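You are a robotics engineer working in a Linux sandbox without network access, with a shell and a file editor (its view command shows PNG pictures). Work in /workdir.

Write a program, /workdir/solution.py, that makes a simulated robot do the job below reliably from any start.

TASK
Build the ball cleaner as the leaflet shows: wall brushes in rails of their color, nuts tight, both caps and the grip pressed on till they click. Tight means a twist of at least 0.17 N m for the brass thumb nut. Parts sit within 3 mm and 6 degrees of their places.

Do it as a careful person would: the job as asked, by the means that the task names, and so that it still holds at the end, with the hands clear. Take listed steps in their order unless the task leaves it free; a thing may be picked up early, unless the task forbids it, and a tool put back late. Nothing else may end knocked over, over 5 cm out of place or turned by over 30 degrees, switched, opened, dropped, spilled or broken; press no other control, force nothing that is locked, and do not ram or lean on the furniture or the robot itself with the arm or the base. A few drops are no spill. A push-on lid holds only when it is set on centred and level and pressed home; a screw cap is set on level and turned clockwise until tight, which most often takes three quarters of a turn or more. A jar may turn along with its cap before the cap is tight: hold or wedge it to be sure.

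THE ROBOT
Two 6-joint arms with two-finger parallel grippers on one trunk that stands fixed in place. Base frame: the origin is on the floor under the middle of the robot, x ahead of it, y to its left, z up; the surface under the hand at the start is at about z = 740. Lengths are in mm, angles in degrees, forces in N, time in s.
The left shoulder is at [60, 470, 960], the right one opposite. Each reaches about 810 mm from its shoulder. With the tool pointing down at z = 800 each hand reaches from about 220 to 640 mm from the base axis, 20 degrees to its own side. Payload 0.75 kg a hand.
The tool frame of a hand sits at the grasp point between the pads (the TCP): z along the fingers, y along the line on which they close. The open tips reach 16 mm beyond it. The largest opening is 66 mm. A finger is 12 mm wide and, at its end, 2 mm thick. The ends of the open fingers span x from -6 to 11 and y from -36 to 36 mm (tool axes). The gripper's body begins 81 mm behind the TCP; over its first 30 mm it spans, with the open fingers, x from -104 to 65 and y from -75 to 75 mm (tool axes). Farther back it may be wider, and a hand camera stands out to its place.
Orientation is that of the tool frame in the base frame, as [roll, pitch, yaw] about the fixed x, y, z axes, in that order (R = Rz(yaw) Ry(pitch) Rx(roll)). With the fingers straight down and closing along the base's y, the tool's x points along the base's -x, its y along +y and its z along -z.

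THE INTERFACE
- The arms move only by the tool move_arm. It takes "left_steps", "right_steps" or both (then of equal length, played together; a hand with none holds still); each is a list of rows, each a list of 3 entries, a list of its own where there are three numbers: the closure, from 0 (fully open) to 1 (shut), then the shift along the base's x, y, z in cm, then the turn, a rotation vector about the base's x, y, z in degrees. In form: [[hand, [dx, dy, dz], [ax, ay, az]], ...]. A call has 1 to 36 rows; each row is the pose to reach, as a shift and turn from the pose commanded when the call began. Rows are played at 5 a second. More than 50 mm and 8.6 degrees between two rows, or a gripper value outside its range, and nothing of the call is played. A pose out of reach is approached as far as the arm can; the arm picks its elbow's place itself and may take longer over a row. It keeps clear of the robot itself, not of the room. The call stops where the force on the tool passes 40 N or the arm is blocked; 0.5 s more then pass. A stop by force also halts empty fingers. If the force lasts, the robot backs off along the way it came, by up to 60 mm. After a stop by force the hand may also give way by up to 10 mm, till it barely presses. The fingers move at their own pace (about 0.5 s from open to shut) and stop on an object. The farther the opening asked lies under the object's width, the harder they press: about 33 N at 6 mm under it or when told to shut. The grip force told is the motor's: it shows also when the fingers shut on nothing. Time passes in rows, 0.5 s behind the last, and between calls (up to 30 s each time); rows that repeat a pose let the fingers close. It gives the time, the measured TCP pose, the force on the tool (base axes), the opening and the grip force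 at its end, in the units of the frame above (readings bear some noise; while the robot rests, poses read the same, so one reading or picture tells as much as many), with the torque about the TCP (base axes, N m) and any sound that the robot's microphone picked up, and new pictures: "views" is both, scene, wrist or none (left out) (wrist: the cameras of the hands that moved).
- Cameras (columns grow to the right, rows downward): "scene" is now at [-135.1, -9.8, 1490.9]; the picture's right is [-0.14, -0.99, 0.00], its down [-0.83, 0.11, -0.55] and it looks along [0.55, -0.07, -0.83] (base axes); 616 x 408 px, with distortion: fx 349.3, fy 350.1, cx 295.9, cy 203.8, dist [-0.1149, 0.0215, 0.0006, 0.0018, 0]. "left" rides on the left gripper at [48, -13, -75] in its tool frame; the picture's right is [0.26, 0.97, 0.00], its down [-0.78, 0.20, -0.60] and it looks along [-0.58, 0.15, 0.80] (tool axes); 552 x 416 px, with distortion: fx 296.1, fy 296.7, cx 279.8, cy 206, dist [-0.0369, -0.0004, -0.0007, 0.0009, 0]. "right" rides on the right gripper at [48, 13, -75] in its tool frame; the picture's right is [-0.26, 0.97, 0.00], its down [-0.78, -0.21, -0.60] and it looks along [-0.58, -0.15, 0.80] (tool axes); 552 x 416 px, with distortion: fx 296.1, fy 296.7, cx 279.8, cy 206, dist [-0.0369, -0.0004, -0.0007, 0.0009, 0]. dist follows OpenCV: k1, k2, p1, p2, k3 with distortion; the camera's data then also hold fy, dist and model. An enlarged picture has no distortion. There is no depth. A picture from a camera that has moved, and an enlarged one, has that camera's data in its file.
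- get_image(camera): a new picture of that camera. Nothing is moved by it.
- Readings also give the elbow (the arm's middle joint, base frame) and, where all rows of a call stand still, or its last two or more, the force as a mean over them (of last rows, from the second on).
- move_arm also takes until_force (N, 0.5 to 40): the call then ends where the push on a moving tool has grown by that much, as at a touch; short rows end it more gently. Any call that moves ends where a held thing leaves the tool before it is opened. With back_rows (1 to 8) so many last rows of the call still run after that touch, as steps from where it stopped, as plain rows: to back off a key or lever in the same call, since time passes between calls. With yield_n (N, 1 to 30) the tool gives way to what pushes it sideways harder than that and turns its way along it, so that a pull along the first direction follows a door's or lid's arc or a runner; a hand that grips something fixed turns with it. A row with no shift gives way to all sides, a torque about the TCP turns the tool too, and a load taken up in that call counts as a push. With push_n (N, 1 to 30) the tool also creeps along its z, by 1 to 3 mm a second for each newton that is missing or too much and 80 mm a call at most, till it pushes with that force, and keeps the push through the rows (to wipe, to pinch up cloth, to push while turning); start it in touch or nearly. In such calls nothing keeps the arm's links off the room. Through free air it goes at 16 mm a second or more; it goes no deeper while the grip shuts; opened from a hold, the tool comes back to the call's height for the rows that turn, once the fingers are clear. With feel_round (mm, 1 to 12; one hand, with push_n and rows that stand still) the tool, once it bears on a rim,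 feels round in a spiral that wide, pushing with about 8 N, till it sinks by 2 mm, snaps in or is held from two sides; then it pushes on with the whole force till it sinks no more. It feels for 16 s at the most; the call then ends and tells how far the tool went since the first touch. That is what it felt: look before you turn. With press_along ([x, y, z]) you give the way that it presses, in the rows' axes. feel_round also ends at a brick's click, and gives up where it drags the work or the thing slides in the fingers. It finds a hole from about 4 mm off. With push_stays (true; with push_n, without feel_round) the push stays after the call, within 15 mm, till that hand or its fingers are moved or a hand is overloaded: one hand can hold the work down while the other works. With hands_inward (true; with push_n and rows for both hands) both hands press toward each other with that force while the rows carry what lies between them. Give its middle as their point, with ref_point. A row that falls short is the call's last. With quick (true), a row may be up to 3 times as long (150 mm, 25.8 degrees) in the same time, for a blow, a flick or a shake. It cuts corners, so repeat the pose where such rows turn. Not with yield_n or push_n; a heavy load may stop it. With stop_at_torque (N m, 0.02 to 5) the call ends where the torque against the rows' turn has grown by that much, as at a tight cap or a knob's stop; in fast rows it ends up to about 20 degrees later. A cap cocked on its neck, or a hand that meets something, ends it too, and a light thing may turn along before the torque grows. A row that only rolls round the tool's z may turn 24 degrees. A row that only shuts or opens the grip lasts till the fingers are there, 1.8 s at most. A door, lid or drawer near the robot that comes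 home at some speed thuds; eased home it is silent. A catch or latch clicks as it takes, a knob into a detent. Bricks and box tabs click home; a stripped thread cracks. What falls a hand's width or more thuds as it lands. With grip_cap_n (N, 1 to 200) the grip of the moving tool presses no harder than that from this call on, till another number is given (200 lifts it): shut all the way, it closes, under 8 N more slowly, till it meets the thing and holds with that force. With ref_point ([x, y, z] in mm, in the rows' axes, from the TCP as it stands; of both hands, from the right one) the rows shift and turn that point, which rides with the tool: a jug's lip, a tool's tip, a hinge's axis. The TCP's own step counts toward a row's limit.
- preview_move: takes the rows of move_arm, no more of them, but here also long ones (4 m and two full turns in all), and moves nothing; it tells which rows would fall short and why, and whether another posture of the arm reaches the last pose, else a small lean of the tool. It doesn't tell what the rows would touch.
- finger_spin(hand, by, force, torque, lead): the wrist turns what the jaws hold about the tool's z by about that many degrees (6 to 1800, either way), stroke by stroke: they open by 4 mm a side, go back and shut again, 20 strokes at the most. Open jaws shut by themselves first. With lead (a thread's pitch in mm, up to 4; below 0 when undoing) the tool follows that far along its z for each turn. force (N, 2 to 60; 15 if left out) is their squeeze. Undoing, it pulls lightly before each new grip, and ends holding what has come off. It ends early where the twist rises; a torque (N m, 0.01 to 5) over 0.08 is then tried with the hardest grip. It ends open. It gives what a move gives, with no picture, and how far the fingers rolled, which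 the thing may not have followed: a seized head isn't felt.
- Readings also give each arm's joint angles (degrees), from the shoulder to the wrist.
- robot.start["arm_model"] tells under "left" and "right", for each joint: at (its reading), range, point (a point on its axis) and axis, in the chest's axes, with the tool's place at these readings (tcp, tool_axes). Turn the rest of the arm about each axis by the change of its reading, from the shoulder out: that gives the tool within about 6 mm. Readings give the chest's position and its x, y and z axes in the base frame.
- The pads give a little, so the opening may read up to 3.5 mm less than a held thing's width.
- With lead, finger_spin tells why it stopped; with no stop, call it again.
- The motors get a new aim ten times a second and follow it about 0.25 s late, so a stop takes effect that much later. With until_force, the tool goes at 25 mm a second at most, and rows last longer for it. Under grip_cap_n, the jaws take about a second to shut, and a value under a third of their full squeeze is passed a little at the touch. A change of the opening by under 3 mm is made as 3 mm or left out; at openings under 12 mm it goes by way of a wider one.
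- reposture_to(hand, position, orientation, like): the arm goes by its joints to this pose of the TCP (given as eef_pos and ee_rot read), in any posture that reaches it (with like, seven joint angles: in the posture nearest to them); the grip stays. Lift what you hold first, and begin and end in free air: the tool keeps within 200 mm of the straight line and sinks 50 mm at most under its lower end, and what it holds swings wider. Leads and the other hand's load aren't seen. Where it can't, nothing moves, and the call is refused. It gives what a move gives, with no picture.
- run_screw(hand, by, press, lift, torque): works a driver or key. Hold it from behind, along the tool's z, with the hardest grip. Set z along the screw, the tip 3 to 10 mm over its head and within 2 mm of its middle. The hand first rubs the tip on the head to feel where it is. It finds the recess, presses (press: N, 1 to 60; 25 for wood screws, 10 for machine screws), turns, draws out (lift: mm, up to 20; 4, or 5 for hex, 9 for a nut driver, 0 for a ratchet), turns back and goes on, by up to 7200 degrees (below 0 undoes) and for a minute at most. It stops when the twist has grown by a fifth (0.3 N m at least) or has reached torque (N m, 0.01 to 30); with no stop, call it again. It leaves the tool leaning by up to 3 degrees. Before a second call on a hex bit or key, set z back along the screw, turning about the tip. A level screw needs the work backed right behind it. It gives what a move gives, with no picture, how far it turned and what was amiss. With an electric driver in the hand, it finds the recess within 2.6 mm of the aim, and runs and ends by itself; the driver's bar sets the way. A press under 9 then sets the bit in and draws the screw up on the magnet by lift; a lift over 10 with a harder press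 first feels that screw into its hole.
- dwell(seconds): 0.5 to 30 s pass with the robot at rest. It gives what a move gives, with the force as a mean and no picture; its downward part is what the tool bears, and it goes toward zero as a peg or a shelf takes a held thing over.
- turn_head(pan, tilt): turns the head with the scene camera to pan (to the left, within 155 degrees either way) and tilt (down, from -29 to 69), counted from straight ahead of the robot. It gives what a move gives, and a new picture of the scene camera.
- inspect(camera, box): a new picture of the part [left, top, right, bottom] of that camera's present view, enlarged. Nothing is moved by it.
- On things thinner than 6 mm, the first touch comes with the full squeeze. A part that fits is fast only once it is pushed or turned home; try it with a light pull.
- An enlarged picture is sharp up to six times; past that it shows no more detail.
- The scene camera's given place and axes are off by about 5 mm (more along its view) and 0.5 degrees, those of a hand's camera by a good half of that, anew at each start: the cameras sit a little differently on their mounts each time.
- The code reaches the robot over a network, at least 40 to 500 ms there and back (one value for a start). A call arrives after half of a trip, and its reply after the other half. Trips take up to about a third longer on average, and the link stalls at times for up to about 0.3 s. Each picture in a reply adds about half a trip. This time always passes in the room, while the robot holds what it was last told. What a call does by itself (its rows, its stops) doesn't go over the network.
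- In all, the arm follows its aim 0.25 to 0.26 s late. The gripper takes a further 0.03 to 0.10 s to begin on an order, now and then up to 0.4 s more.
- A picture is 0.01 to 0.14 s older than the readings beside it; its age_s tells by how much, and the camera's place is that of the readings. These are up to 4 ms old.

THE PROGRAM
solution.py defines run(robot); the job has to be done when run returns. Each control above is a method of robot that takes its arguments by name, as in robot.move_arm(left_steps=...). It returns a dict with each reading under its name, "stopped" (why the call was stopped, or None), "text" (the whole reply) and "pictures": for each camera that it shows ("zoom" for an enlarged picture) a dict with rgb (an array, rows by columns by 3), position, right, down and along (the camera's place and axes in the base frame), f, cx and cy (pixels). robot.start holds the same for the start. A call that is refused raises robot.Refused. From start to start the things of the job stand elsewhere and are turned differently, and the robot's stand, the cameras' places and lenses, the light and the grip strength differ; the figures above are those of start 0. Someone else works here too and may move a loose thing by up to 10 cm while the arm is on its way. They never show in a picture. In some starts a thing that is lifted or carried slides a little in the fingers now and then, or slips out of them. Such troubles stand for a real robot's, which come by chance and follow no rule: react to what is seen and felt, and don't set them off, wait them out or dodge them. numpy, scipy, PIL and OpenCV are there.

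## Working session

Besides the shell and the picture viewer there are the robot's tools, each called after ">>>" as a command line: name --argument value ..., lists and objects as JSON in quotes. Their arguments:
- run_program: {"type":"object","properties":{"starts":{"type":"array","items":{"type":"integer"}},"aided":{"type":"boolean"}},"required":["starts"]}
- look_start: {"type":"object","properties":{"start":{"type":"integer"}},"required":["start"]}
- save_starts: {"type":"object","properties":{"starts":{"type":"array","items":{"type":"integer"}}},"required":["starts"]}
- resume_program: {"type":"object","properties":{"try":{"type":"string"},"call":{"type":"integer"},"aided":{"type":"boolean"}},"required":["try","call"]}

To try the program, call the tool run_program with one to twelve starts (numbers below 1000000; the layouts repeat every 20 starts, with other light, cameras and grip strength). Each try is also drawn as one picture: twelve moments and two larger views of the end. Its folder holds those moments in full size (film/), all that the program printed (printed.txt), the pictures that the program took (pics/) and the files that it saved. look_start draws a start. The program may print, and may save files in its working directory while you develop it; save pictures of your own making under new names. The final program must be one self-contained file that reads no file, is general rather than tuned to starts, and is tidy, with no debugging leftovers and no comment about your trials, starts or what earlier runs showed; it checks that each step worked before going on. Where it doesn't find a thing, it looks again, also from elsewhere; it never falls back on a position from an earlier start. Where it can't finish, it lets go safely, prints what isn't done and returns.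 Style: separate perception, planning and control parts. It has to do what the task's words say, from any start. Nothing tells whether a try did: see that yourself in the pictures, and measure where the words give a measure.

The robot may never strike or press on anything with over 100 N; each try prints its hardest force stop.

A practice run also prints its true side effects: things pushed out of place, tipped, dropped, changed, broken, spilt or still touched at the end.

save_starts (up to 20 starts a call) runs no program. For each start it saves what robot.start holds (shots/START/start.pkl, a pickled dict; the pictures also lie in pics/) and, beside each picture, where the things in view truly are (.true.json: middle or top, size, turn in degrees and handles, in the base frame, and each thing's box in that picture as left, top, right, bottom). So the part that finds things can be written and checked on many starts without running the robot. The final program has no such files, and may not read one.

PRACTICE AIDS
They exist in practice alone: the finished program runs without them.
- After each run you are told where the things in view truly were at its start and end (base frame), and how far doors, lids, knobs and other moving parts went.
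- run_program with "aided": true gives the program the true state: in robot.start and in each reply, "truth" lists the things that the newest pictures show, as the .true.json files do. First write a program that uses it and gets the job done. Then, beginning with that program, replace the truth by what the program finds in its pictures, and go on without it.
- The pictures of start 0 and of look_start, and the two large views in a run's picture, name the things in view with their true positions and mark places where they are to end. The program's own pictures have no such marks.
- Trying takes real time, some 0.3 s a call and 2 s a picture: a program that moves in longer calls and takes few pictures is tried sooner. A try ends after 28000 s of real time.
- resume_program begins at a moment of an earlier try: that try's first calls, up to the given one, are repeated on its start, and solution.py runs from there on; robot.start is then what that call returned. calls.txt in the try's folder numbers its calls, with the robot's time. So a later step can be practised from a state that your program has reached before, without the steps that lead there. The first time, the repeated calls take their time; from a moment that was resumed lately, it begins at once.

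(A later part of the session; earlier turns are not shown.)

>>> run_program --starts '[0,1,2,3,4,5,6,7,8,9,10,11]' --aided true

```text
start 0: the program ran to its end; ended at 555 s after 196 calls; force stops 0; side effects: none; picture: runs/015_start0/film.png
truly, at the start (base frame, mm): ball cleaner tub middle [515.0, 11.0, 791.0], turned -94.0 degrees; round floor brush middle [605.0, 362.0, 761.0], turned -90.0 degrees; red wall brush middle [460.0, 185.0, 779.0], turned -90.0 degrees; red wall brush middle [600.0, 185.0, 779.0], turned -90.0 degrees; blue wall brush middle [530.0, 185.0, 779.0], turned -90.0 degrees; blue wall brush middle [670.0, 185.0, 779.0], turned -90.0 degrees; paddle rotor middle [473.0, 291.0, 793.0], turned -30.0 degrees; seal ring middle [615.0, 362.0, 763.0], turned -90.0 degrees; teal bushing middle [472.0, 405.0, 758.0], turned -90.0 degrees; ball cleaner lid middle [615.0, -342.0, 769.0], turned -90.0 degrees; crank arm middle [465.0, -275.0, 767.0], turned -90.0 degrees; brass thumb nut middle [675.0, -155.0, 757.0], turned -90.0 degrees; brass thumb nut middle [610.0, -155.0, 757.0], turned -90.0 degrees; brass thumb nut middle [545.0, -155.0, 757.0], turned -90.0 degrees; green port cap middle [472.0, -168.0, 755.0], turned -90.0 degrees; black shaft cap middle [530.0, -218.0, 757.0], turned -90.0 degrees
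truly, at the end (base frame, mm): ball cleaner tub middle [292.0, -40.0, 791.0], turned -84.0 degrees; round floor brush middle [604.0, 362.0, 761.0], turned -90.0 degrees; red wall brush middle [459.0, 185.0, 779.0], turned -90.0 degrees; red wall brush middle [599.0, 185.0, 779.0], turned -90.0 degrees; blue wall brush middle [529.0, 185.0, 779.0], turned -90.0 degrees; blue wall brush middle [669.0, 185.0, 779.0], turned -90.0 degrees; paddle rotor middle [472.0, 291.0, 793.0], turned -30.0 degrees; seal ring middle [301.0, -40.0, 820.0], turned -84.0 degrees; teal bushing middle [471.0, 405.0, 758.0], turned -90.0 degrees; ball cleaner lid middle [301.0, -39.0, 831.0], turned -84.0 degrees; crank arm middle [464.0, -275.0, 767.0], turned -90.0 degrees; brass thumb nut middle [269.0, -126.0, 841.0], turned -121.0 degrees; brass thumb nut middle [609.0, -155.0, 757.0], turned -90.0 degrees; brass thumb nut middle [544.0, -155.0, 757.0], turned -90.0 degrees; green port cap middle [471.0, -168.0, 755.0], turned -90.0 degrees; red crank grip middle [469.0, -390.0, 769.0], turned -90.0 degrees
Trouble: the lid does not go in.

start 1: the program ran to its end; ended at 500 s after 236 calls; force stops 0; side effects: none; picture: runs/015_start1/film.png
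truly, at the start (base frame, mm): ball cleaner tub middle [493.0, 20.0, 791.0], turned -96.0 degrees; round floor brush middle [605.0, 362.0, 761.0], turned -90.0 degrees; red wall brush middle [460.0, 185.0, 779.0], turned -90.0 degrees; red wall brush middle [600.0, 185.0, 779.0], turned -90.0 degrees; blue wall brush middle [530.0, 185.0, 779.0], turned -90.0 degrees; blue wall brush middle [670.0, 185.0, 779.0], turned -90.0 degrees; paddle rotor middle [473.0, 291.0, 793.0], turned -30.0 degrees; seal ring middle [615.0, 362.0, 763.0], turned -90.0 degrees; teal bushing middle [472.0, 405.0, 758.0], turned -90.0 degrees; ball cleaner lid middle [615.0, -342.0, 769.0], turned -90.0 degrees; crank arm middle [465.0, -275.0, 767.0], turned -90.0 degrees; brass thumb nut middle [675.0, -155.0, 757.0], turned -90.0 degrees; brass thumb nut middle [610.0, -155.0, 757.0], turned -90.0 degrees; brass thumb nut middle [545.0, -155.0, 757.0], turned -90.0 degrees; green port cap middle [472.0, -168.0, 755.0], turned -90.0 degrees; black shaft cap middle [530.0, -218.0, 757.0], turned -90.0 degrees
truly, at the end (base frame, mm): ball cleaner tub middle [296.0, -39.0, 791.0], turned -86.0 degrees; round floor brush middle [604.0, 362.0, 761.0], turned -90.0 degrees; red wall brush middle [459.0, 185.0, 779.0], turned -90.0 degrees; red wall brush middle [599.0, 185.0, 779.0], turned -90.0 degrees; blue wall brush middle [529.0, 185.0, 779.0], turned -90.0 degrees; blue wall brush middle [669.0, 185.0, 779.0], turned -90.0 degrees; paddle rotor middle [472.0, 291.0, 793.0], turned -30.0 degrees; seal ring middle [305.0, -38.0, 820.0], turned -86.0 degrees; teal bushing middle [471.0, 405.0, 758.0], turned -90.0 degrees; ball cleaner lid middle [303.0, -39.0, 831.0], turned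 -86.0 degrees; crank arm middle [462.0, -276.0, 767.0], turned -90.0 degrees; brass thumb nut middle [270.0, -124.0, 841.0], turned -8.0 degrees; green port cap middle [247.0, -43.0, 839.0], turned -71.0 degrees; red crank grip middle [468.0, -392.0, 769.0], turned -90.0 degrees; cleaner brush board middle [569.0, 300.0, 752.0], turned -90.0 degrees; cleaner lid board middle [567.0, -281.0, 752.0], turned -90.0 degrees

start 2: the program ran to its end; ended at 431 s after 311 calls; force stops 0; side effects: none; picture: runs/015_start2/film.png
truly, at the start (base frame, mm): ball cleaner tub middle [500.0, -2.0, 791.0], turned -90.0 degrees; round floor brush middle [589.0, 373.0, 761.0], turned -89.0 degrees; red wall brush middle [448.0, 192.0, 779.0], turned -89.0 degrees; red wall brush middle [588.0, 196.0, 779.0], turned -89.0 degrees; blue wall brush middle [518.0, 194.0, 779.0], turned -89.0 degrees; blue wall brush middle [658.0, 198.0, 779.0], turned -89.0 degrees; paddle rotor middle [459.0, 299.0, 793.0], turned -29.0 degrees; seal ring middle [599.0, 373.0, 763.0], turned -89.0 degrees; teal bushing middle [455.0, 412.0, 758.0], turned -89.0 degrees; ball cleaner lid middle [615.0, -342.0, 769.0], turned -90.0 degrees; crank arm middle [465.0, -275.0, 767.0], turned -90.0 degrees; brass thumb nut middle [675.0, -155.0, 757.0], turned -90.0 degrees; brass thumb nut middle [610.0, -155.0, 757.0], turned -90.0 degrees; brass thumb nut middle [545.0, -155.0, 757.0], turned -90.0 degrees; green port cap middle [472.0, -168.0, 755.0], turned -90.0 degrees; black shaft cap middle [530.0, -218.0, 757.0], turned -90.0 degrees
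truly, at the end (base frame, mm): ball cleaner tub middle [294.0, -40.0, 791.0], turned -86.0 degrees; round floor brush middle [588.0, 373.0, 761.0], turned -88.0 degrees; red wall brush middle [448.0, 192.0, 779.0], turned -88.0 degrees; red wall brush middle [588.0, 196.0, 779.0], turned -88.0 degrees; blue wall brush middle [518.0, 194.0, 779.0], turned -88.0 degrees; blue wall brush middle [658.0, 198.0, 779.0], turned -88.0 degrees; paddle rotor middle [458.0, 299.0, 793.0], turned -28.0 degrees; seal ring middle [302.0, -40.0, 820.0], turned -86.0 degrees; teal bushing middle [454.0, 412.0, 758.0], turned -88.0 degrees; ball cleaner lid middle [301.0, -40.0, 831.0], turned -86.0 degrees; crank arm middle [461.0, -276.0, 767.0], turned -90.0 degrees; brass thumb nut middle [267.0, -124.0, 840.0], turned -52.0 degrees; brass thumb nut middle [379.0, -34.0, 839.0], turned -46.0 degrees; brass thumb nut middle [542.0, -157.0, 757.0], turned -90.0 degrees; green port cap middle [244.0, -43.0, 839.0], turned -66.0 degrees; black shaft cap middle [527.0, -220.0, 757.0], turned -90.0 degrees

start 3: the program ran to its end; ended at 501 s after 350 calls; force stops 0; side effects: bw nut is still touched; picture: runs/015_start3/film.png
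truly, at the start (base frame, mm): ball cleaner tub middle [478.0, 12.0, 791.0], turned -92.0 degrees; round floor brush middle [602.0, 363.0, 761.0], turned -90.0 degrees; red wall brush middle [458.0, 186.0, 779.0], turned -90.0 degrees; red wall brush middle [598.0, 186.0, 779.0], turned -90.0 degrees; blue wall brush middle [528.0, 186.0, 779.0], turned -90.0 degrees; blue wall brush middle [668.0, 186.0, 779.0], turned -90.0 degrees; paddle rotor middle [471.0, 292.0, 793.0], turned -30.0 degrees; seal ring middle [613.0, 363.0, 763.0], turned -90.0 degrees; teal bushing middle [469.0, 406.0, 758.0], turned -90.0 degrees; ball cleaner lid middle [615.0, -342.0, 769.0], turned -90.0 degrees; crank arm middle [465.0, -275.0, 767.0], turned -90.0 degrees; brass thumb nut middle [675.0, -155.0, 757.0], turned -90.0 degrees; brass thumb nut middle [610.0, -155.0, 757.0], turned -90.0 degrees; brass thumb nut middle [545.0, -155.0, 757.0], turned -90.0 degrees; green port cap middle [472.0, -168.0, 755.0], turned -90.0 degrees; black shaft cap middle [530.0, -218.0, 757.0], turned -90.0 degrees
truly, at the end (base frame, mm): ball cleaner tub middle [292.0, -41.0, 791.0], turned -82.0 degrees; round floor brush middle [602.0, 363.0, 761.0], turned -90.0 degrees; red wall brush middle [458.0, 186.0, 779.0], turned -90.0 degrees; red wall brush middle [598.0, 186.0, 779.0], turned -90.0 degrees; blue wall brush middle [528.0, 186.0, 779.0], turned -90.0 degrees; blue wall brush middle [668.0, 186.0, 779.0], turned -90.0 degrees; paddle rotor middle [470.0, 292.0, 793.0], turned -30.0 degrees; seal ring middle [301.0, -41.0, 820.0], turned -82.0 degrees; teal bushing middle [469.0, 406.0, 758.0], turned -90.0 degrees; ball cleaner lid middle [301.0, -40.0, 831.0], turned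 -82.0 degrees; crank arm middle [462.0, -276.0, 767.0], turned -90.0 degrees; brass thumb nut middle [272.0, -128.0, 838.0], turned -154.0 degrees; brass thumb nut middle [377.0, -29.0, 839.0], turned 46.0 degrees; brass thumb nut middle [542.0, -157.0, 757.0], turned -90.0 degrees; green port cap middle [245.0, -48.0, 839.0], turned -62.0 degrees; black shaft cap middle [527.0, -220.0, 757.0], turned -90.0 degrees

start 4: the program ran to its end; ended at 294 s after 198 calls; force stops 0; side effects: bw lid is still touched; picture: runs/015_start4/film.png
truly, at the start (base frame, mm): ball cleaner tub middle [488.0, -1.0, 791.0], turned -93.0 degrees; round floor brush middle [598.0, 347.0, 761.0], turned -91.0 degrees; red wall brush middle [451.0, 172.0, 779.0], turned -91.0 degrees; red wall brush middle [591.0, 170.0, 779.0], turned -91.0 degrees; blue wall brush middle [521.0, 171.0, 779.0], turned -91.0 degrees; blue wall brush middle [661.0, 170.0, 779.0], turned -91.0 degrees; paddle rotor middle [465.0, 278.0, 793.0], turned -31.0 degrees; seal ring middle [608.0, 347.0, 763.0], turned -91.0 degrees; teal bushing middle [465.0, 392.0, 758.0], turned -91.0 degrees; ball cleaner lid middle [615.0, -342.0, 769.0], turned -90.0 degrees; crank arm middle [465.0, -274.0, 767.0], turned -90.0 degrees; brass thumb nut middle [675.0, -155.0, 757.0], turned -90.0 degrees; brass thumb nut middle [610.0, -155.0, 757.0], turned -90.0 degrees; brass thumb nut middle [545.0, -155.0, 757.0], turned -90.0 degrees; green port cap middle [472.0, -168.0, 755.0], turned -90.0 degrees; black shaft cap middle [530.0, -218.0, 757.0], turned -90.0 degrees
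truly, at the end (base frame, mm): ball cleaner tub middle [296.0, -41.0, 791.0], turned -82.0 degrees; round floor brush middle [597.0, 348.0, 761.0], turned -91.0 degrees; red wall brush middle [450.0, 173.0, 779.0], turned -91.0 degrees; red wall brush middle [590.0, 171.0, 779.0], turned -91.0 degrees; blue wall brush middle [520.0, 172.0, 779.0], turned -91.0 degrees; blue wall brush middle [660.0, 170.0, 779.0], turned -91.0 degrees; paddle rotor middle [464.0, 279.0, 793.0], turned -31.0 degrees; seal ring middle [305.0, -40.0, 820.0], turned -82.0 degrees; teal bushing middle [465.0, 392.0, 758.0], turned -91.0 degrees; ball cleaner lid middle [393.0, -558.0, 967.0], turned -118.0 degrees; crank arm middle [464.0, -274.0, 767.0], turned -90.0 degrees; brass thumb nut middle [674.0, -155.0, 757.0], turned -90.0 degrees; brass thumb nut middle [609.0, -155.0, 757.0], turned -90.0 degrees; brass thumb nut middle [544.0, -155.0, 757.0], turned -90.0 degrees; green port cap middle [471.0, -168.0, 755.0], turned -90.0 degrees; black shaft cap middle [529.0, -218.0, 757.0], turned -90.0 degrees
Trouble: the lid does not go in.
Trouble: the lid does not go in.

start 5: the program ran to its end; ended at 504 s after 378 calls; force stops 0; side effects: none; picture: runs/015_start5/film.png
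truly, at the start (base frame, mm): ball cleaner tub middle [509.0, -1.0, 791.0], turned -93.0 degrees; round floor brush middle [605.0, 362.0, 761.0], turned -90.0 degrees; red wall brush middle [460.0, 185.0, 779.0], turned -90.0 degrees; red wall brush middle [600.0, 185.0, 779.0], turned -90.0 degrees; blue wall brush middle [530.0, 185.0, 779.0], turned -90.0 degrees; blue wall brush middle [670.0, 185.0, 779.0], turned -90.0 degrees; paddle rotor middle [473.0, 291.0, 793.0], turned -30.0 degrees; seal ring middle [615.0, 362.0, 763.0], turned -90.0 degrees; teal bushing middle [472.0, 405.0, 758.0], turned -90.0 degrees; ball cleaner lid middle [615.0, -342.0, 769.0], turned -90.0 degrees; crank arm middle [465.0, -275.0, 767.0], turned -90.0 degrees; brass thumb nut middle [675.0, -155.0, 757.0], turned -90.0 degrees; brass thumb nut middle [610.0, -155.0, 757.0], turned -90.0 degrees; brass thumb nut middle [545.0, -155.0, 757.0], turned -90.0 degrees; green port cap middle [472.0, -168.0, 755.0], turned -90.0 degrees; black shaft cap middle [530.0, -218.0, 757.0], turned -90.0 degrees
truly, at the end (base frame, mm): ball cleaner tub middle [295.0, -46.0, 791.0], turned -88.0 degrees; round floor brush middle [605.0, 362.0, 761.0], turned -90.0 degrees; red wall brush middle [460.0, 185.0, 779.0], turned -90.0 degrees; red wall brush middle [600.0, 185.0, 779.0], turned -90.0 degrees; blue wall brush middle [530.0, 185.0, 779.0], turned -90.0 degrees; blue wall brush middle [670.0, 185.0, 779.0], turned -90.0 degrees; paddle rotor middle [473.0, 291.0, 793.0], turned -30.0 degrees; seal ring middle [303.0, -47.0, 820.0], turned -88.0 degrees; teal bushing middle [472.0, 405.0, 758.0], turned -90.0 degrees; ball cleaner lid middle [303.0, -47.0, 831.0], turned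 -88.0 degrees; crank arm middle [463.0, -276.0, 767.0], turned -90.0 degrees; brass thumb nut middle [266.0, -130.0, 841.0], turned -99.0 degrees; brass thumb nut middle [282.0, -113.0, 841.0], turned 110.0 degrees; brass thumb nut middle [543.0, -156.0, 757.0], turned -90.0 degrees; green port cap middle [246.0, -49.0, 839.0], turned -68.0 degrees; black shaft cap middle [528.0, -219.0, 757.0], turned -90.0 degrees
Trouble: the nut slipped out of the fingers.
Trouble: the nut slipped out of the fingers.

start 6: the program ran to its end; ended at 415 s after 323 calls; force stops 0; side effects: none; picture: runs/015_start6/film.png
truly, at the start (base frame, mm): ball cleaner tub middle [519.0, 9.0, 791.0], turned -90.0 degrees; round floor brush middle [605.0, 362.0, 761.0], turned -90.0 degrees; red wall brush middle [460.0, 185.0, 779.0], turned -90.0 degrees; red wall brush middle [600.0, 185.0, 779.0], turned -90.0 degrees; blue wall brush middle [530.0, 185.0, 779.0], turned -90.0 degrees; blue wall brush middle [670.0, 185.0, 779.0], turned -90.0 degrees; paddle rotor middle [473.0, 291.0, 793.0], turned -30.0 degrees; seal ring middle [615.0, 362.0, 763.0], turned -90.0 degrees; teal bushing middle [472.0, 405.0, 758.0], turned -90.0 degrees; ball cleaner lid middle [615.0, -342.0, 769.0], turned -90.0 degrees; crank arm middle [465.0, -275.0, 767.0], turned -90.0 degrees; brass thumb nut middle [675.0, -155.0, 757.0], turned -90.0 degrees; brass thumb nut middle [610.0, -155.0, 757.0], turned -90.0 degrees; brass thumb nut middle [545.0, -155.0, 757.0], turned -90.0 degrees; green port cap middle [472.0, -168.0, 755.0], turned -90.0 degrees; black shaft cap middle [530.0, -218.0, 757.0], turned -90.0 degrees
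truly, at the end (base frame, mm): ball cleaner tub middle [297.0, -37.0, 791.0], turned -86.0 degrees; round floor brush middle [295.0, -37.0, 768.0], turned -124.0 degrees; red wall brush middle [460.0, 185.0, 779.0], turned -90.0 degrees; red wall brush middle [600.0, 185.0, 779.0], turned -90.0 degrees; blue wall brush middle [530.0, 185.0, 779.0], turned -90.0 degrees; blue wall brush middle [670.0, 185.0, 779.0], turned -90.0 degrees; paddle rotor middle [284.0, -38.0, 825.0], turned -96.0 degrees; seal ring middle [306.0, -37.0, 820.0], turned -86.0 degrees; teal bushing middle [294.0, -39.0, 833.0], turned -104.0 degrees; ball cleaner lid middle [305.0, -38.0, 831.0], turned -86.0 degrees; crank arm middle [291.0, -72.0, 863.0], turned -96.0 degrees; brass thumb nut middle [674.0, -156.0, 757.0], turned -90.0 degrees; brass thumb nut middle [609.0, -155.0, 757.0], turned -90.0 degrees; brass thumb nut middle [544.0, -155.0, 757.0], turned -90.0 degrees; green port cap middle [471.0, -168.0, 755.0], turned -90.0 degrees; black shaft cap middle [294.0, -42.0, 870.0], turned -51.0 degrees
Trouble: the grip is not where it was.

start 7: the program ran to its end; ended at 468 s after 308 calls; force stops 2, the hardest at 40 N; side effects: none; picture: runs/015_start7/film.png
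truly, at the start (base frame, mm): ball cleaner tub middle [519.0, 3.0, 791.0], turned -82.0 degrees; round floor brush middle [605.0, 362.0, 761.0], turned -90.0 degrees; red wall brush middle [460.0, 185.0, 779.0], turned -90.0 degrees; red wall brush middle [600.0, 185.0, 779.0], turned -90.0 degrees; blue wall brush middle [530.0, 185.0, 779.0], turned -90.0 degrees; blue wall brush middle [670.0, 185.0, 779.0], turned -90.0 degrees; paddle rotor middle [473.0, 291.0, 793.0], turned -30.0 degrees; seal ring middle [615.0, 362.0, 763.0], turned -90.0 degrees; teal bushing middle [472.0, 405.0, 758.0], turned -90.0 degrees; ball cleaner lid middle [615.0, -342.0, 769.0], turned -90.0 degrees; crank arm middle [465.0, -275.0, 767.0], turned -90.0 degrees; brass thumb nut middle [675.0, -155.0, 757.0], turned -90.0 degrees; brass thumb nut middle [610.0, -155.0, 757.0], turned -90.0 degrees; brass thumb nut middle [545.0, -155.0, 757.0], turned -90.0 degrees; green port cap middle [472.0, -168.0, 755.0], turned -90.0 degrees; black shaft cap middle [530.0, -218.0, 757.0], turned -90.0 degrees
truly, at the end (base frame, mm): ball cleaner tub middle [285.0, -37.0, 791.0], turned -86.0 degrees; round floor brush middle [283.0, -37.0, 768.0], turned -145.0 degrees; red wall brush middle [459.0, 185.0, 779.0], turned -90.0 degrees; red wall brush middle [599.0, 185.0, 779.0], turned -90.0 degrees; blue wall brush middle [529.0, 185.0, 779.0], turned -90.0 degrees; blue wall brush middle [669.0, 185.0, 779.0], turned -90.0 degrees; paddle rotor middle [272.0, -39.0, 824.0], turned -78.0 degrees; seal ring middle [293.0, -37.0, 820.0], turned -86.0 degrees; teal bushing middle [282.0, -36.0, 832.0], turned 114.0 degrees; ball cleaner lid middle [293.0, -36.0, 831.0], turned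 -86.0 degrees; crank arm middle [270.0, -73.0, 847.0], turned -49.0 degrees; brass thumb nut middle [672.0, -156.0, 757.0], turned -90.0 degrees; brass thumb nut middle [607.0, -156.0, 757.0], turned -90.0 degrees; brass thumb nut middle [542.0, -156.0, 757.0], turned -90.0 degrees; green port cap middle [469.0, -169.0, 755.0], turned -90.0 degrees; red crank grip middle [280.0, -106.0, 841.0], turned -47.0 degrees
Trouble: the shaft cap is not where it was.
Trouble: the grip is not where it was.

start 8: the program ran to its end; ended at 501 s after 389 calls; force stops 0; side effects: none; picture: runs/015_start8/film.png
truly, at the start (base frame, mm): ball cleaner tub middle [530.0, 9.0, 791.0], turned -89.0 degrees; round floor brush middle [605.0, 362.0, 761.0], turned -90.0 degrees; red wall brush middle [460.0, 185.0, 779.0], turned -90.0 degrees; red wall brush middle [600.0, 185.0, 779.0], turned -90.0 degrees; blue wall brush middle [530.0, 185.0, 779.0], turned -90.0 degrees; blue wall brush middle [670.0, 185.0, 779.0], turned -90.0 degrees; paddle rotor middle [473.0, 291.0, 793.0], turned -30.0 degrees; seal ring middle [615.0, 362.0, 763.0], turned -90.0 degrees; teal bushing middle [472.0, 405.0, 758.0], turned -90.0 degrees; ball cleaner lid middle [615.0, -342.0, 769.0], turned -90.0 degrees; crank arm middle [465.0, -275.0, 767.0], turned -90.0 degrees; brass thumb nut middle [675.0, -155.0, 757.0], turned -90.0 degrees; brass thumb nut middle [610.0, -155.0, 757.0], turned -90.0 degrees; brass thumb nut middle [545.0, -155.0, 757.0], turned -90.0 degrees; green port cap middle [472.0, -168.0, 755.0], turned -90.0 degrees; black shaft cap middle [530.0, -218.0, 757.0], turned -90.0 degrees
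truly, at the end (base frame, mm): ball cleaner tub middle [301.0, -45.0, 791.0], turned -84.0 degrees; round floor brush middle [299.0, -46.0, 768.0], turned -142.0 degrees; red wall brush middle [458.0, 185.0, 779.0], turned -90.0 degrees; red wall brush middle [598.0, 186.0, 779.0], turned -90.0 degrees; blue wall brush middle [528.0, 185.0, 779.0], turned -90.0 degrees; blue wall brush middle [668.0, 186.0, 779.0], turned -90.0 degrees; paddle rotor middle [289.0, -48.0, 824.0], turned -85.0 degrees; seal ring middle [310.0, -44.0, 820.0], turned -84.0 degrees; teal bushing middle [299.0, -47.0, 833.0], turned -103.0 degrees; ball cleaner lid middle [310.0, -45.0, 831.0], turned -84.0 degrees; crank arm middle [302.0, -78.0, 863.0], turned -85.0 degrees; brass thumb nut middle [673.0, -156.0, 757.0], turned -90.0 degrees; brass thumb nut middle [608.0, -156.0, 757.0], turned -90.0 degrees; brass thumb nut middle [543.0, -156.0, 757.0], turned -90.0 degrees; green port cap middle [470.0, -169.0, 755.0], turned -90.0 degrees; black shaft cap middle [293.0, -21.0, 839.0], turned 1.0 degrees
Trouble: the lid does not go in.
Trouble: the shaft cap is not where it was.

start 9: the program ran to its end; ended at 221 s after 159 calls; force stops 0; side effects: bw lid is still touched; picture: runs/015_start9/film.png
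truly, at the start (base frame, mm): ball cleaner tub middle [479.0, 21.0, 791.0], turned -90.0 degrees; round floor brush middle [605.0, 362.0, 761.0], turned -90.0 degrees; red wall brush middle [460.0, 185.0, 779.0], turned -90.0 degrees; red wall brush middle [600.0, 185.0, 779.0], turned -90.0 degrees; blue wall brush middle [530.0, 185.0, 779.0], turned -90.0 degrees; blue wall brush middle [670.0, 185.0, 779.0], turned -90.0 degrees; paddle rotor middle [473.0, 291.0, 793.0], turned -30.0 degrees; seal ring middle [615.0, 362.0, 763.0], turned -90.0 degrees; teal bushing middle [472.0, 405.0, 758.0], turned -90.0 degrees; ball cleaner lid middle [615.0, -342.0, 769.0], turned -90.0 degrees; crank arm middle [465.0, -275.0, 767.0], turned -90.0 degrees; brass thumb nut middle [675.0, -155.0, 757.0], turned -90.0 degrees; brass thumb nut middle [610.0, -155.0, 757.0], turned -90.0 degrees; brass thumb nut middle [545.0, -155.0, 757.0], turned -90.0 degrees; green port cap middle [472.0, -168.0, 755.0], turned -90.0 degrees; black shaft cap middle [530.0, -218.0, 757.0], turned -90.0 degrees
truly, at the end (base frame, mm): ball cleaner tub middle [296.0, -39.0, 791.0], turned -87.0 degrees; round floor brush middle [605.0, 362.0, 761.0], turned -90.0 degrees; red wall brush middle [460.0, 185.0, 779.0], turned -90.0 degrees; red wall brush middle [600.0, 185.0, 779.0], turned -90.0 degrees; blue wall brush middle [530.0, 185.0, 779.0], turned -90.0 degrees; blue wall brush middle [670.0, 185.0, 779.0], turned -90.0 degrees; paddle rotor middle [473.0, 291.0, 793.0], turned -30.0 degrees; seal ring middle [304.0, -39.0, 820.0], turned -87.0 degrees; teal bushing middle [472.0, 405.0, 758.0], turned -90.0 degrees; ball cleaner lid middle [394.0, -563.0, 964.0], turned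 -120.0 degrees; crank arm middle [465.0, -274.0, 767.0], turned -90.0 degrees; brass thumb nut middle [675.0, -155.0, 757.0], turned -90.0 degrees; brass thumb nut middle [610.0, -155.0, 757.0], turned -90.0 degrees; brass thumb nut middle [545.0, -155.0, 757.0], turned -90.0 degrees; green port cap middle [472.0, -168.0, 755.0], turned -90.0 degrees; black shaft cap middle [530.0, -218.0, 757.0], turned -90.0 degrees
Trouble: the lid slipped out of the fingers.
Trouble: the lid does not go in.

start 10: the program ran to its end; ended at 378 s after 263 calls; force stops 0; side effects: none; picture: runs/015_start10/film.png
truly, at the start (base frame, mm): ball cleaner tub middle [543.0, 1.0, 791.0], turned -87.0 degrees; round floor brush middle [598.0, 347.0, 761.0], turned -92.0 degrees; red wall brush middle [447.0, 174.0, 779.0], turned -92.0 degrees; red wall brush middle [587.0, 170.0, 779.0], turned -92.0 degrees; blue wall brush middle [517.0, 172.0, 779.0], turned -92.0 degrees; blue wall brush middle [657.0, 168.0, 779.0], turned -92.0 degrees; paddle rotor middle [463.0, 280.0, 793.0], turned -32.0 degrees; seal ring middle [608.0, 347.0, 763.0], turned -92.0 degrees; teal bushing middle [466.0, 394.0, 758.0], turned -92.0 degrees; ball cleaner lid middle [615.0, -342.0, 769.0], turned -90.0 degrees; crank arm middle [465.0, -275.0, 767.0], turned -90.0 degrees; brass thumb nut middle [675.0, -155.0, 757.0], turned -90.0 degrees; brass thumb nut middle [610.0, -155.0, 757.0], turned -90.0 degrees; brass thumb nut middle [545.0, -155.0, 757.0], turned -90.0 degrees; green port cap middle [472.0, -168.0, 755.0], turned -90.0 degrees; black shaft cap middle [530.0, -218.0, 757.0], turned -90.0 degrees
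truly, at the end (base frame, mm): ball cleaner tub middle [287.0, -38.0, 791.0], turned -85.0 degrees; round floor brush middle [284.0, -38.0, 768.0], turned -144.0 degrees; red wall brush middle [241.0, -1.0, 786.0], turned 50.0 degrees; red wall brush middle [328.0, -75.0, 786.0], turned -130.0 degrees; blue wall brush middle [322.0, 6.0, 786.0], turned -40.0 degrees; paddle rotor middle [463.0, 280.0, 793.0], turned -32.0 degrees; seal ring middle [295.0, -37.0, 820.0], turned -85.0 degrees; teal bushing middle [466.0, 394.0, 758.0], turned -92.0 degrees; ball cleaner lid middle [295.0, -37.0, 831.0], turned -85.0 degrees; crank arm middle [464.0, -275.0, 767.0], turned -90.0 degrees; brass thumb nut middle [674.0, -156.0, 757.0], turned -90.0 degrees; brass thumb nut middle [609.0, -156.0, 757.0], turned -90.0 degrees; brass thumb nut middle [544.0, -155.0, 757.0], turned -90.0 degrees; green port cap middle [239.0, -41.0, 839.0], turned -65.0 degrees; black shaft cap middle [529.0, -218.0, 757.0], turned -90.0 degrees; red crank grip middle [468.0, -390.0, 769.0], turned -90.0 degrees

start 11: the program ran to its end; ended at 432 s after 315 calls; force stops 0; side effects: none; picture: runs/015_start11/film.png
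truly, at the start (base frame, mm): ball cleaner tub middle [531.0, -4.0, 791.0], turned -91.0 degrees; round floor brush middle [589.0, 373.0, 761.0], turned -89.0 degrees; red wall brush middle [448.0, 193.0, 779.0], turned -89.0 degrees; red wall brush middle [588.0, 196.0, 779.0], turned -89.0 degrees; blue wall brush middle [518.0, 195.0, 779.0], turned -89.0 degrees; blue wall brush middle [658.0, 198.0, 779.0], turned -89.0 degrees; paddle rotor middle [459.0, 300.0, 793.0], turned -29.0 degrees; seal ring middle [599.0, 373.0, 763.0], turned -89.0 degrees; teal bushing middle [455.0, 414.0, 758.0], turned -89.0 degrees; ball cleaner lid middle [615.0, -342.0, 769.0], turned -90.0 degrees; crank arm middle [465.0, -274.0, 767.0], turned -90.0 degrees; brass thumb nut middle [675.0, -155.0, 757.0], turned -90.0 degrees; brass thumb nut middle [610.0, -155.0, 757.0], turned -90.0 degrees; brass thumb nut middle [545.0, -155.0, 757.0], turned -90.0 degrees; green port cap middle [472.0, -168.0, 755.0], turned -90.0 degrees; black shaft cap middle [530.0, -218.0, 757.0], turned -90.0 degrees
truly, at the end (base frame, mm): ball cleaner tub middle [288.0, -32.0, 791.0], turned -87.0 degrees; round floor brush middle [286.0, -33.0, 768.0], turned -126.0 degrees; red wall brush middle [243.0, 6.0, 786.0], turned 48.0 degrees; red wall brush middle [329.0, -71.0, 786.0], turned -132.0 degrees; blue wall brush middle [324.0, 11.0, 786.0], turned -42.0 degrees; paddle rotor middle [454.0, 302.0, 793.0], turned -29.0 degrees; seal ring middle [296.0, -32.0, 820.0], turned -87.0 degrees; teal bushing middle [452.0, 416.0, 758.0], turned -89.0 degrees; ball cleaner lid middle [295.0, -32.0, 831.0], turned -87.0 degrees; crank arm middle [462.0, -283.0, 767.0], turned -89.0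 degrees; brass thumb nut middle [669.0, -159.0, 757.0], turned -89.0 degrees; brass thumb nut middle [604.0, -160.0, 757.0], turned -89.0 degrees; brass thumb nut middle [539.0, -162.0, 757.0], turned -89.0 degrees; green port cap middle [239.0, -35.0, 839.0], turned -67.0 degrees; black shaft cap middle [526.0, -225.0, 757.0], turned -89.0 degrees; red crank grip middle [470.0, -398.0, 769.0], turned -89.0 degrees
```

```bash
cd /workdir; for k in 0 1; do echo == $k; awk '/PINCH nut/{f=1} f' runs/015_start$k/say.txt | grep "PINCH\|LOWERED\|spun\|>>\|TRUTH nut\|MISHAP\|seen at\|RELEASED\|HALT" | sed "s/{'size'.*'tilt'/tilt/; s/'foot_top_z'//" | cut -c1-330 | head -32; done
```

```text
== 0
[149 244.6] ===== PINCH nut right [ 0  0 11] 200 34 at [ 678. -151.  748.]
[165 271.5]   LOWERED nut [-2.5 -0.3 -0.  -0.   0.5  0.1] F [-4.1 -5.2  6.4]
[168 275.0]   RELEASED nut [-0.4  0.  -0.3  0.1 -1.4 -0. ]
[168 275.0] ===== PINCH nut right [ 3. -0. 11.] 180 0 at [460. -60. 739.]
[187 302.6]   LOWERED nut [-2.3 -0.1 11.6 -0.1  0.6 -0. ] F [-1.5 -1.6 11. ]
[190 306.5]   LOWERED nut [-0.2  0.4  5.4  0.1  0.   0. ] F [-1.3 -3.5 -0.5]
[191 306.5]   seen at [ 1.2  0.3  6.3 -0.1 -6.9 -0. ]
[191 306.5]    TRUTH nut [-29.3 -82.6  96.5] 60.0 tilt: 5, : [835.0, 855.0]}
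[192 404.6]    >> finger_spin None || fingers rolled: 583.0 | strokes: 7
[192 404.6]   spun {'force': 15, 'lead': 1.0} [  0.5   2.2  -0.   -3.3  -7.5 -41.6] F [0.2 0.2 1.9] T [ 0.08 -0.02  0.01] w 65.9 J7 35.0
[193 404.6]    TRUTH nut [-30.8 -82.   93.5] 118.0 tilt: 0, : [833.0, 850.0]}
[194 481.9]    >> finger_spin None || fingers rolled: 174.0 | strokes: 4
[194 481.9]   spun {'force': 15, 'lead': 1.0} [  -1.     0.9    2.1  -11.7   -2.7 -162.2] F [ 2.2  2.9 -0.4] T [-0.07  0.04  0.04] w 65.9 J7 156.0
[195 481.9]    TRUTH nut [-30.9 -83.   92.5] -37.0 tilt: 0, : [833.0, 850.0]}
[196 554.7]    >> finger_spin None || fingers rolled: 5.0 | strokes: 2
[196 554.7]   spun {'force': 15, 'lead': 1.0} [ -1.6   3.5 -10.2  12.2   2.3 176. ] F [-0.1  1.  -2.5] T [ 0.12 -0.02  0.07] w 65.9 J7 175.0
== 1
[144 219.3] ===== PINCH nut right [ 0  0 11] 200 34 at [ 672. -159.  750.]
[160 243.6]   LOWERED nut [-1.   1.2 -0.5  0.2  0.  -0.1] F [ 0.5 -1.3  4.9]
[163 247.4]   RELEASED nut [-0.2  0.1  0.   0.4 -1.9 -0. ]
[163 247.4] ===== PINCH nut right [ 0  0 11] 180 10 at [460. -60. 740.]
[178 268.3]   LOWERED nut [-3.   1.1 -0.2  0.2  0.6 -0. ] F [-4.6 -4.7  2.1]
[181 272.1]   RELEASED nut [-0.8  0.2 -1.   1.3 -1.6 -0. ]
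[181 272.1] ===== PINCH nut right [ 3. -1. 11.] 160 0 at [461. -59. 739.]
[198 294.6]   LOWERED nut [ 0.6  0.4  5.8  0.  -0.  -0. ] F [ 1.1 -0.5  5.9]
[199 294.6]   seen at [ 0.4  0.6  5.9 -0.  -0.7 -0. ]
[199 294.6]    TRUTH nut [-29.9 -83.   94.5] 81.0 tilt: 0, : [835.0, 852.0]}
[200 362.2]    >> finger_spin None || fingers rolled: 521.0 | strokes: 8
[200 362.2]   spun {'force': 15, 'lead': 1.0} [   0.7   -2.3    1.9   -3.     1.4 -159.4] F [ 1.4 -0.4 -1.1] T [ 0.04 -0.08  0.08] w 65.9 J7 154.0
[201 362.2]    TRUTH nut [-29.9 -83.   93.5] -69.0 tilt: 0, : [834.0, 851.0]}
[202 454.3]    >> finger_spin the twist at the wrist rose to the torque asked for || fingers rolled: 198.0 | strokes: 5 | stopped: the twist at the wrist rose to the torque asked for
[202 454.3]   spun {'force': 15, 'lead': 1.0} [  1.9   0.9  -1.2  -2.5  -0.9 -93.9] F [-0.4 -0.4  0.2] T [-0.04 -0.01 -0.03] w 65.9 J7 87.0
[203 454.3]    TRUTH nut [-29.9 -83.   92.5] 78.0 tilt: 0, : [833.0, 850.0]}
[206 458.1]   RELEASED nut [-0.2 -0.6  0.7 -1.3  0.6  0. ]
[206 458.1]    TRUTH nut [-29.9 -83.   92.5] 78.0 tilt: 0, : [833.0, 850.0]}
[206 458.1] ===== PINCH port cap right [0 0 9] 220 0 at [ 470. -169.  749.]
[222 481.7]   LOWERED port cap [-0.7 -0.4  1.   0.1  0.1  0.1] F [-1.2 -1.7  7.5]
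[223 481.7]   seen at [-0.4 -0.3  0.8  0.2  0.1  0. ]
[226 486.2]   RELEASED port cap [ 0.3 -0.1  0.8  0.   0.4  0. ]
[234 496.9]    >> move_arm None || heard: snap
[236 500.3] ===== PINCH nut right [ 0  0 11] 200 18 at [ 604. -158.  751.]
```

```bash
cd /workdir && for k in 2; do echo == $k; awk '/PINCH nut/{f=1} f' runs/015_start$k/say.txt | grep "PINCH\|LOWERED\|spun\|>>\|TRUTH nut\|MISHAP\|seen at\|RELEASED\|HALT\|more\|REFUS" | sed "s/{'size'.*'tilt'/tilt/; s/'foot_top_z'//" | cut -c1-200 | head -64; done
```

```text
== 2
[95 147.8] ===== PINCH nut right [ 0  0 11] 200 34 at [ 672. -164.  749.]
[110 168.3]   LOWERED nut [ 0.  -0.7  2.1 -0.   0.   0.1] F [-5.5 -3.2  6.7]
[113 171.1]   RELEASED nut [ 0.  -0.1  1.   0.7 -1.4  0. ]
[113 171.1] ===== PINCH nut right [ 3. -0. 11.] 180 0 at [460. -60. 739.]
[130 191.9]   LOWERED nut [ 0.2  0.3  5.3  0.1 -0.2  0.1] F [0.3 0.1 6.9]
[131 191.9]   seen at [ 0.1  0.4  5.4  0.1 -0.9  0.2]
[131 191.9]    TRUTH nut [-30.9 -82.9  94.5] 58.0 tilt: 0, : [835.0, 852.0]}
[133 195.4]   spun own 0 150 None [   0.3   -0.1    5.    -3.     0.1 -148.8] F [ 0.2 -2.7  9.4] T [-0.04 -0.12  0.17] w 24.0 J7 147.0
[134 195.4]    TRUTH nut [-30.9 -82.9  94.5] -91.0 tilt: 0, : [834.0, 852.0]}
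[141 208.5]   spun own 1 150 None [ 2.2  0.9  4.1  0.1 -0.6 -5.9] F [-2.1 -3.6  8.7] T [-0.08 -0.07  0.11] w 22.4 J7 4.0
[142 208.5]    TRUTH nut [-30.9 -82.9  94.5] 121.0 tilt: 0, : [834.0, 851.0]}
[143 210.8]   spun own 1 150 None [  -1.6   -1.     3.5   -4.4    0.7 -155.1] F [0.3 0.6 4.3] T [-0.09 -0.03  0.05] w 22.4 J7 154.0
[144 210.8]    TRUTH nut [-30.9 -82.9  93.5] -28.0 tilt: 0, : [834.0, 851.0]}
[151 222.8]   spun own 2 150 None [ 3.2  0.6  1.8  0.4 -0.3 -5.8] F [-3.1 -3.8  8.5] T [-0.26  0.16  0.07] w 23.0 J7 5.0
[152 222.8]    TRUTH nut [-29.9 -83.   93.5] 178.0 tilt: 0, : [833.0, 850.0]}
[153 225.2]   spun own 2 150 None [  -2.7   -2.     0.9   -5.2    1.5 -154.8] F [ 0.  -0.2  2.1] T [-0.09 -0.05  0.1 ] w 23.0 J7 154.0
[154 225.2]    TRUTH nut [-29.9 -83.   92.5] 26.0 tilt: 0, : [833.0, 850.0]}
[161 237.7]   spun own 3 150 None [ 4.4  0.2 -1.5  0.9  0.1 -4.9] F [-4.1 -8.2  7.5] T [-0.06 -0.03  0.08] w 22.4 J7 5.0
[162 237.7]    TRUTH nut [-29.9 -83.   92.5] -106.0 tilt: 0, : [832.0, 849.0]}
[163 240.0]   spun own 3 150 None [  -3.7   -1.9   -2.5   -6.1    2.2 -153.9] F [ 0.7 -0.2  1. ] T [-0.14 -0.17  0.12] w 21.8 J7 154.0
[164 240.0]    TRUTH nut [-29.9 -83.   92.5] 110.0 tilt: 0, : [832.0, 849.0]}
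[171 251.9]    >> move_arm stopped in row 6 (right hand): the torque grew by the amount asked; the commanded pose is now the measured one || stopped in row 6 (right hand): the torque grew by the amoun
[171 251.9]   spun own 4 150 stopped in row 6 (right hand): the torque grew by the amount asked; the commanded pose is now the measured one [ 1.5  2.7 -3.5  3.7 -0.2 60. ] F [-0.6  0.2  0. ] T [-0.04 
[172 251.9]    TRUTH nut [-30.8 -81.9  91.5] 35.0 tilt: 0, : [832.0, 849.0]}
[173 253.4]    more [ 0.08 -0.07  0.09] -59.95 -59.66
[174 254.8]    more [ 0.13 -0.06  0.09] -59.38 -59.16
[175 256.3]    more [ 0.16 -0.12  0.15] -58.71 -58.66
[178 259.3]   RELEASED nut [ 0.1 -0.7  2.3  0.3 -0.3  0. ]
[178 259.3]    TRUTH nut [-30.8 -81.9  91.5] 34.0 tilt: 0, : [832.0, 849.0]}
[178 259.3] ===== PINCH port cap right [0 0 9] 220 0 at [ 469. -172.  748.]
[192 277.8]   LOWERED port cap [ 0.4 -0.9  7.6 -0.3  0.   0.1] F [0.9 2.6 7.3]
[195 281.2]   LOWERED port cap [-0.7 -0.4  0.6 -0.1  0.2 -0. ] F [0.5 1.5 7.6]
[196 281.2]   seen at [-0.7 -0.5  0.5  0.1  0.2 -0.2]
[199 284.4]   RELEASED port cap [0.1 0.  0.8 0.7 0.2 0. ]
[210 296.4]    >> move_arm None || heard: snap
[212 299.5] ===== PINCH nut right [ 0  0 11] 220 18 at [ 605. -163.  749.]
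[230 321.5]   LOWERED nut [-1.6  0.2 -0.1 -0.2  0.2 -0.1] F [-6.4 -7.7  4.8]
[233 324.6]   RELEASED nut [-0.2 -0.   0.2  0.8 -0.8 -0. ]
[233 324.6]    TRUTH nut [-30.8 -81.9  91.5] 34.0 tilt: 0, : [832.0, 849.0]}
[233 324.6] ===== PINCH nut right [ 2.  2. 11.] 220 0 at [490. -90. 740.]
[251 343.9]   LOWERED nut [-0.7 -0.3  6.1 -0.1  0.2  0. ] F [-4.2 -6.4  0.9]
[252 343.9]   seen at [-0.6 -0.8  6.2  1.7 -1.7  0.8]
[252 343.9]    TRUTH nut [-30.9 -82.9  91.5] 34.0 tilt: 0, : [832.0, 849.0]}
[252 343.9]    TRUTH nut [88.1 -1.  94.5] 22.0 tilt: 0, : [835.0, 852.0]}
[254 347.4]   spun own 0 150 None [  -1.6   -1.8    4.4   -2.6   -4.  -148.3] F [2.1 1.7 8.8] T [-0.18  0.11  0.09] w 23.7 J7 141.0
[255 347.4]    TRUTH nut [-30.9 -82.9  91.5] 34.0 tilt: 0, : [832.0, 849.0]}
[255 347.4]    TRUTH nut [88.1 -1.  94.5] -125.0 tilt: 0, : [834.0, 852.0]}
[262 359.4]   spun own 1 150 None [  0.4  -0.4   3.5   0.9  -1.5 -11.5] F [-4.7 -5.8  3.3] T [-0.13 -0.19  0.09] w 24.0 J7 5.0
[263 359.4]    TRUTH nut [-29.4 -83.5  91.5] 35.0 tilt: 0, : [832.0, 849.0]}
[263 359.4]    TRUTH nut [88.1  0.5 94.5] 87.0 tilt: 0, : [834.0, 851.0]}
[264 361.8]   spun own 1 149 None [  -3.1   -3.2    2.8   -4.6   -4.2 -161.2] F [0.9 1.5 2.1] T [-0.12 -0.01  0.07] w 23.7 J7 154.0
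[265 361.8]    TRUTH nut [-29.4 -83.5  91.5] 35.0 tilt: 0, : [832.0, 849.0]}
[265 361.8]    TRUTH nut [88.1  0.5 93.5] -64.0 tilt: 0, : [834.0, 851.0]}
[272 375.0]   spun own 2 150 None [  2.2   0.7   1.3   1.1  -1.2 -11.1] F [-5.5 -6.1  5.1] T [-0.04 -0.09  0.12] w 22.4 J7 4.0
[273 375.0]    TRUTH nut [-29.4 -83.5  91.5] 35.0 tilt: 0, : [832.0, 849.0]}
[273 375.0]    TRUTH nut [88.1  0.5 93.5] 159.0 tilt: 0, : [833.0, 850.0]}
[274 377.4]   spun own 2 150 None [  -4.5   -5.3    0.6   -6.2   -4.1 -160.3] F [-1.  -2.3  0. ] T [ 0.05 -0.12  0.03] w 22.4 J7 154.0
[275 377.4]    TRUTH nut [-29.4 -83.5  91.5] 35.0 tilt: 0, : [832.0, 849.0]}
[275 377.4]    TRUTH nut [88.1  0.5 92.5] 10.0 tilt: 0, : [833.0, 850.0]}
[282 389.3]   spun own 3 150 None [  1.    0.5  -1.4   1.2  -0.3 -10.7] F [-3.2 -4.9  6.7] T [-0.27  0.07  0.09] w 22.7 J7 4.0
[283 389.3]    TRUTH nut [-30.9 -82.9  91.5] 34.0 tilt: 0, : [832.0, 849.0]}
[283 389.3]    TRUTH nut [88.1 -1.  92.5] -148.0 tilt: 0, : [832.0, 849.0]}
[284 391.7]   spun own 3 150 None [  -4.3   -4.4   -2.7   -6.9   -3.8 -160.2] F [-1.3 -0.5  2.8] T [-0.08 -0.01  0.05] w 22.4 J7 154.0
[285 391.7]    TRUTH nut [-30.9 -82.9  91.5] 34.0 tilt: 0, : [832.0, 849.0]}
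```

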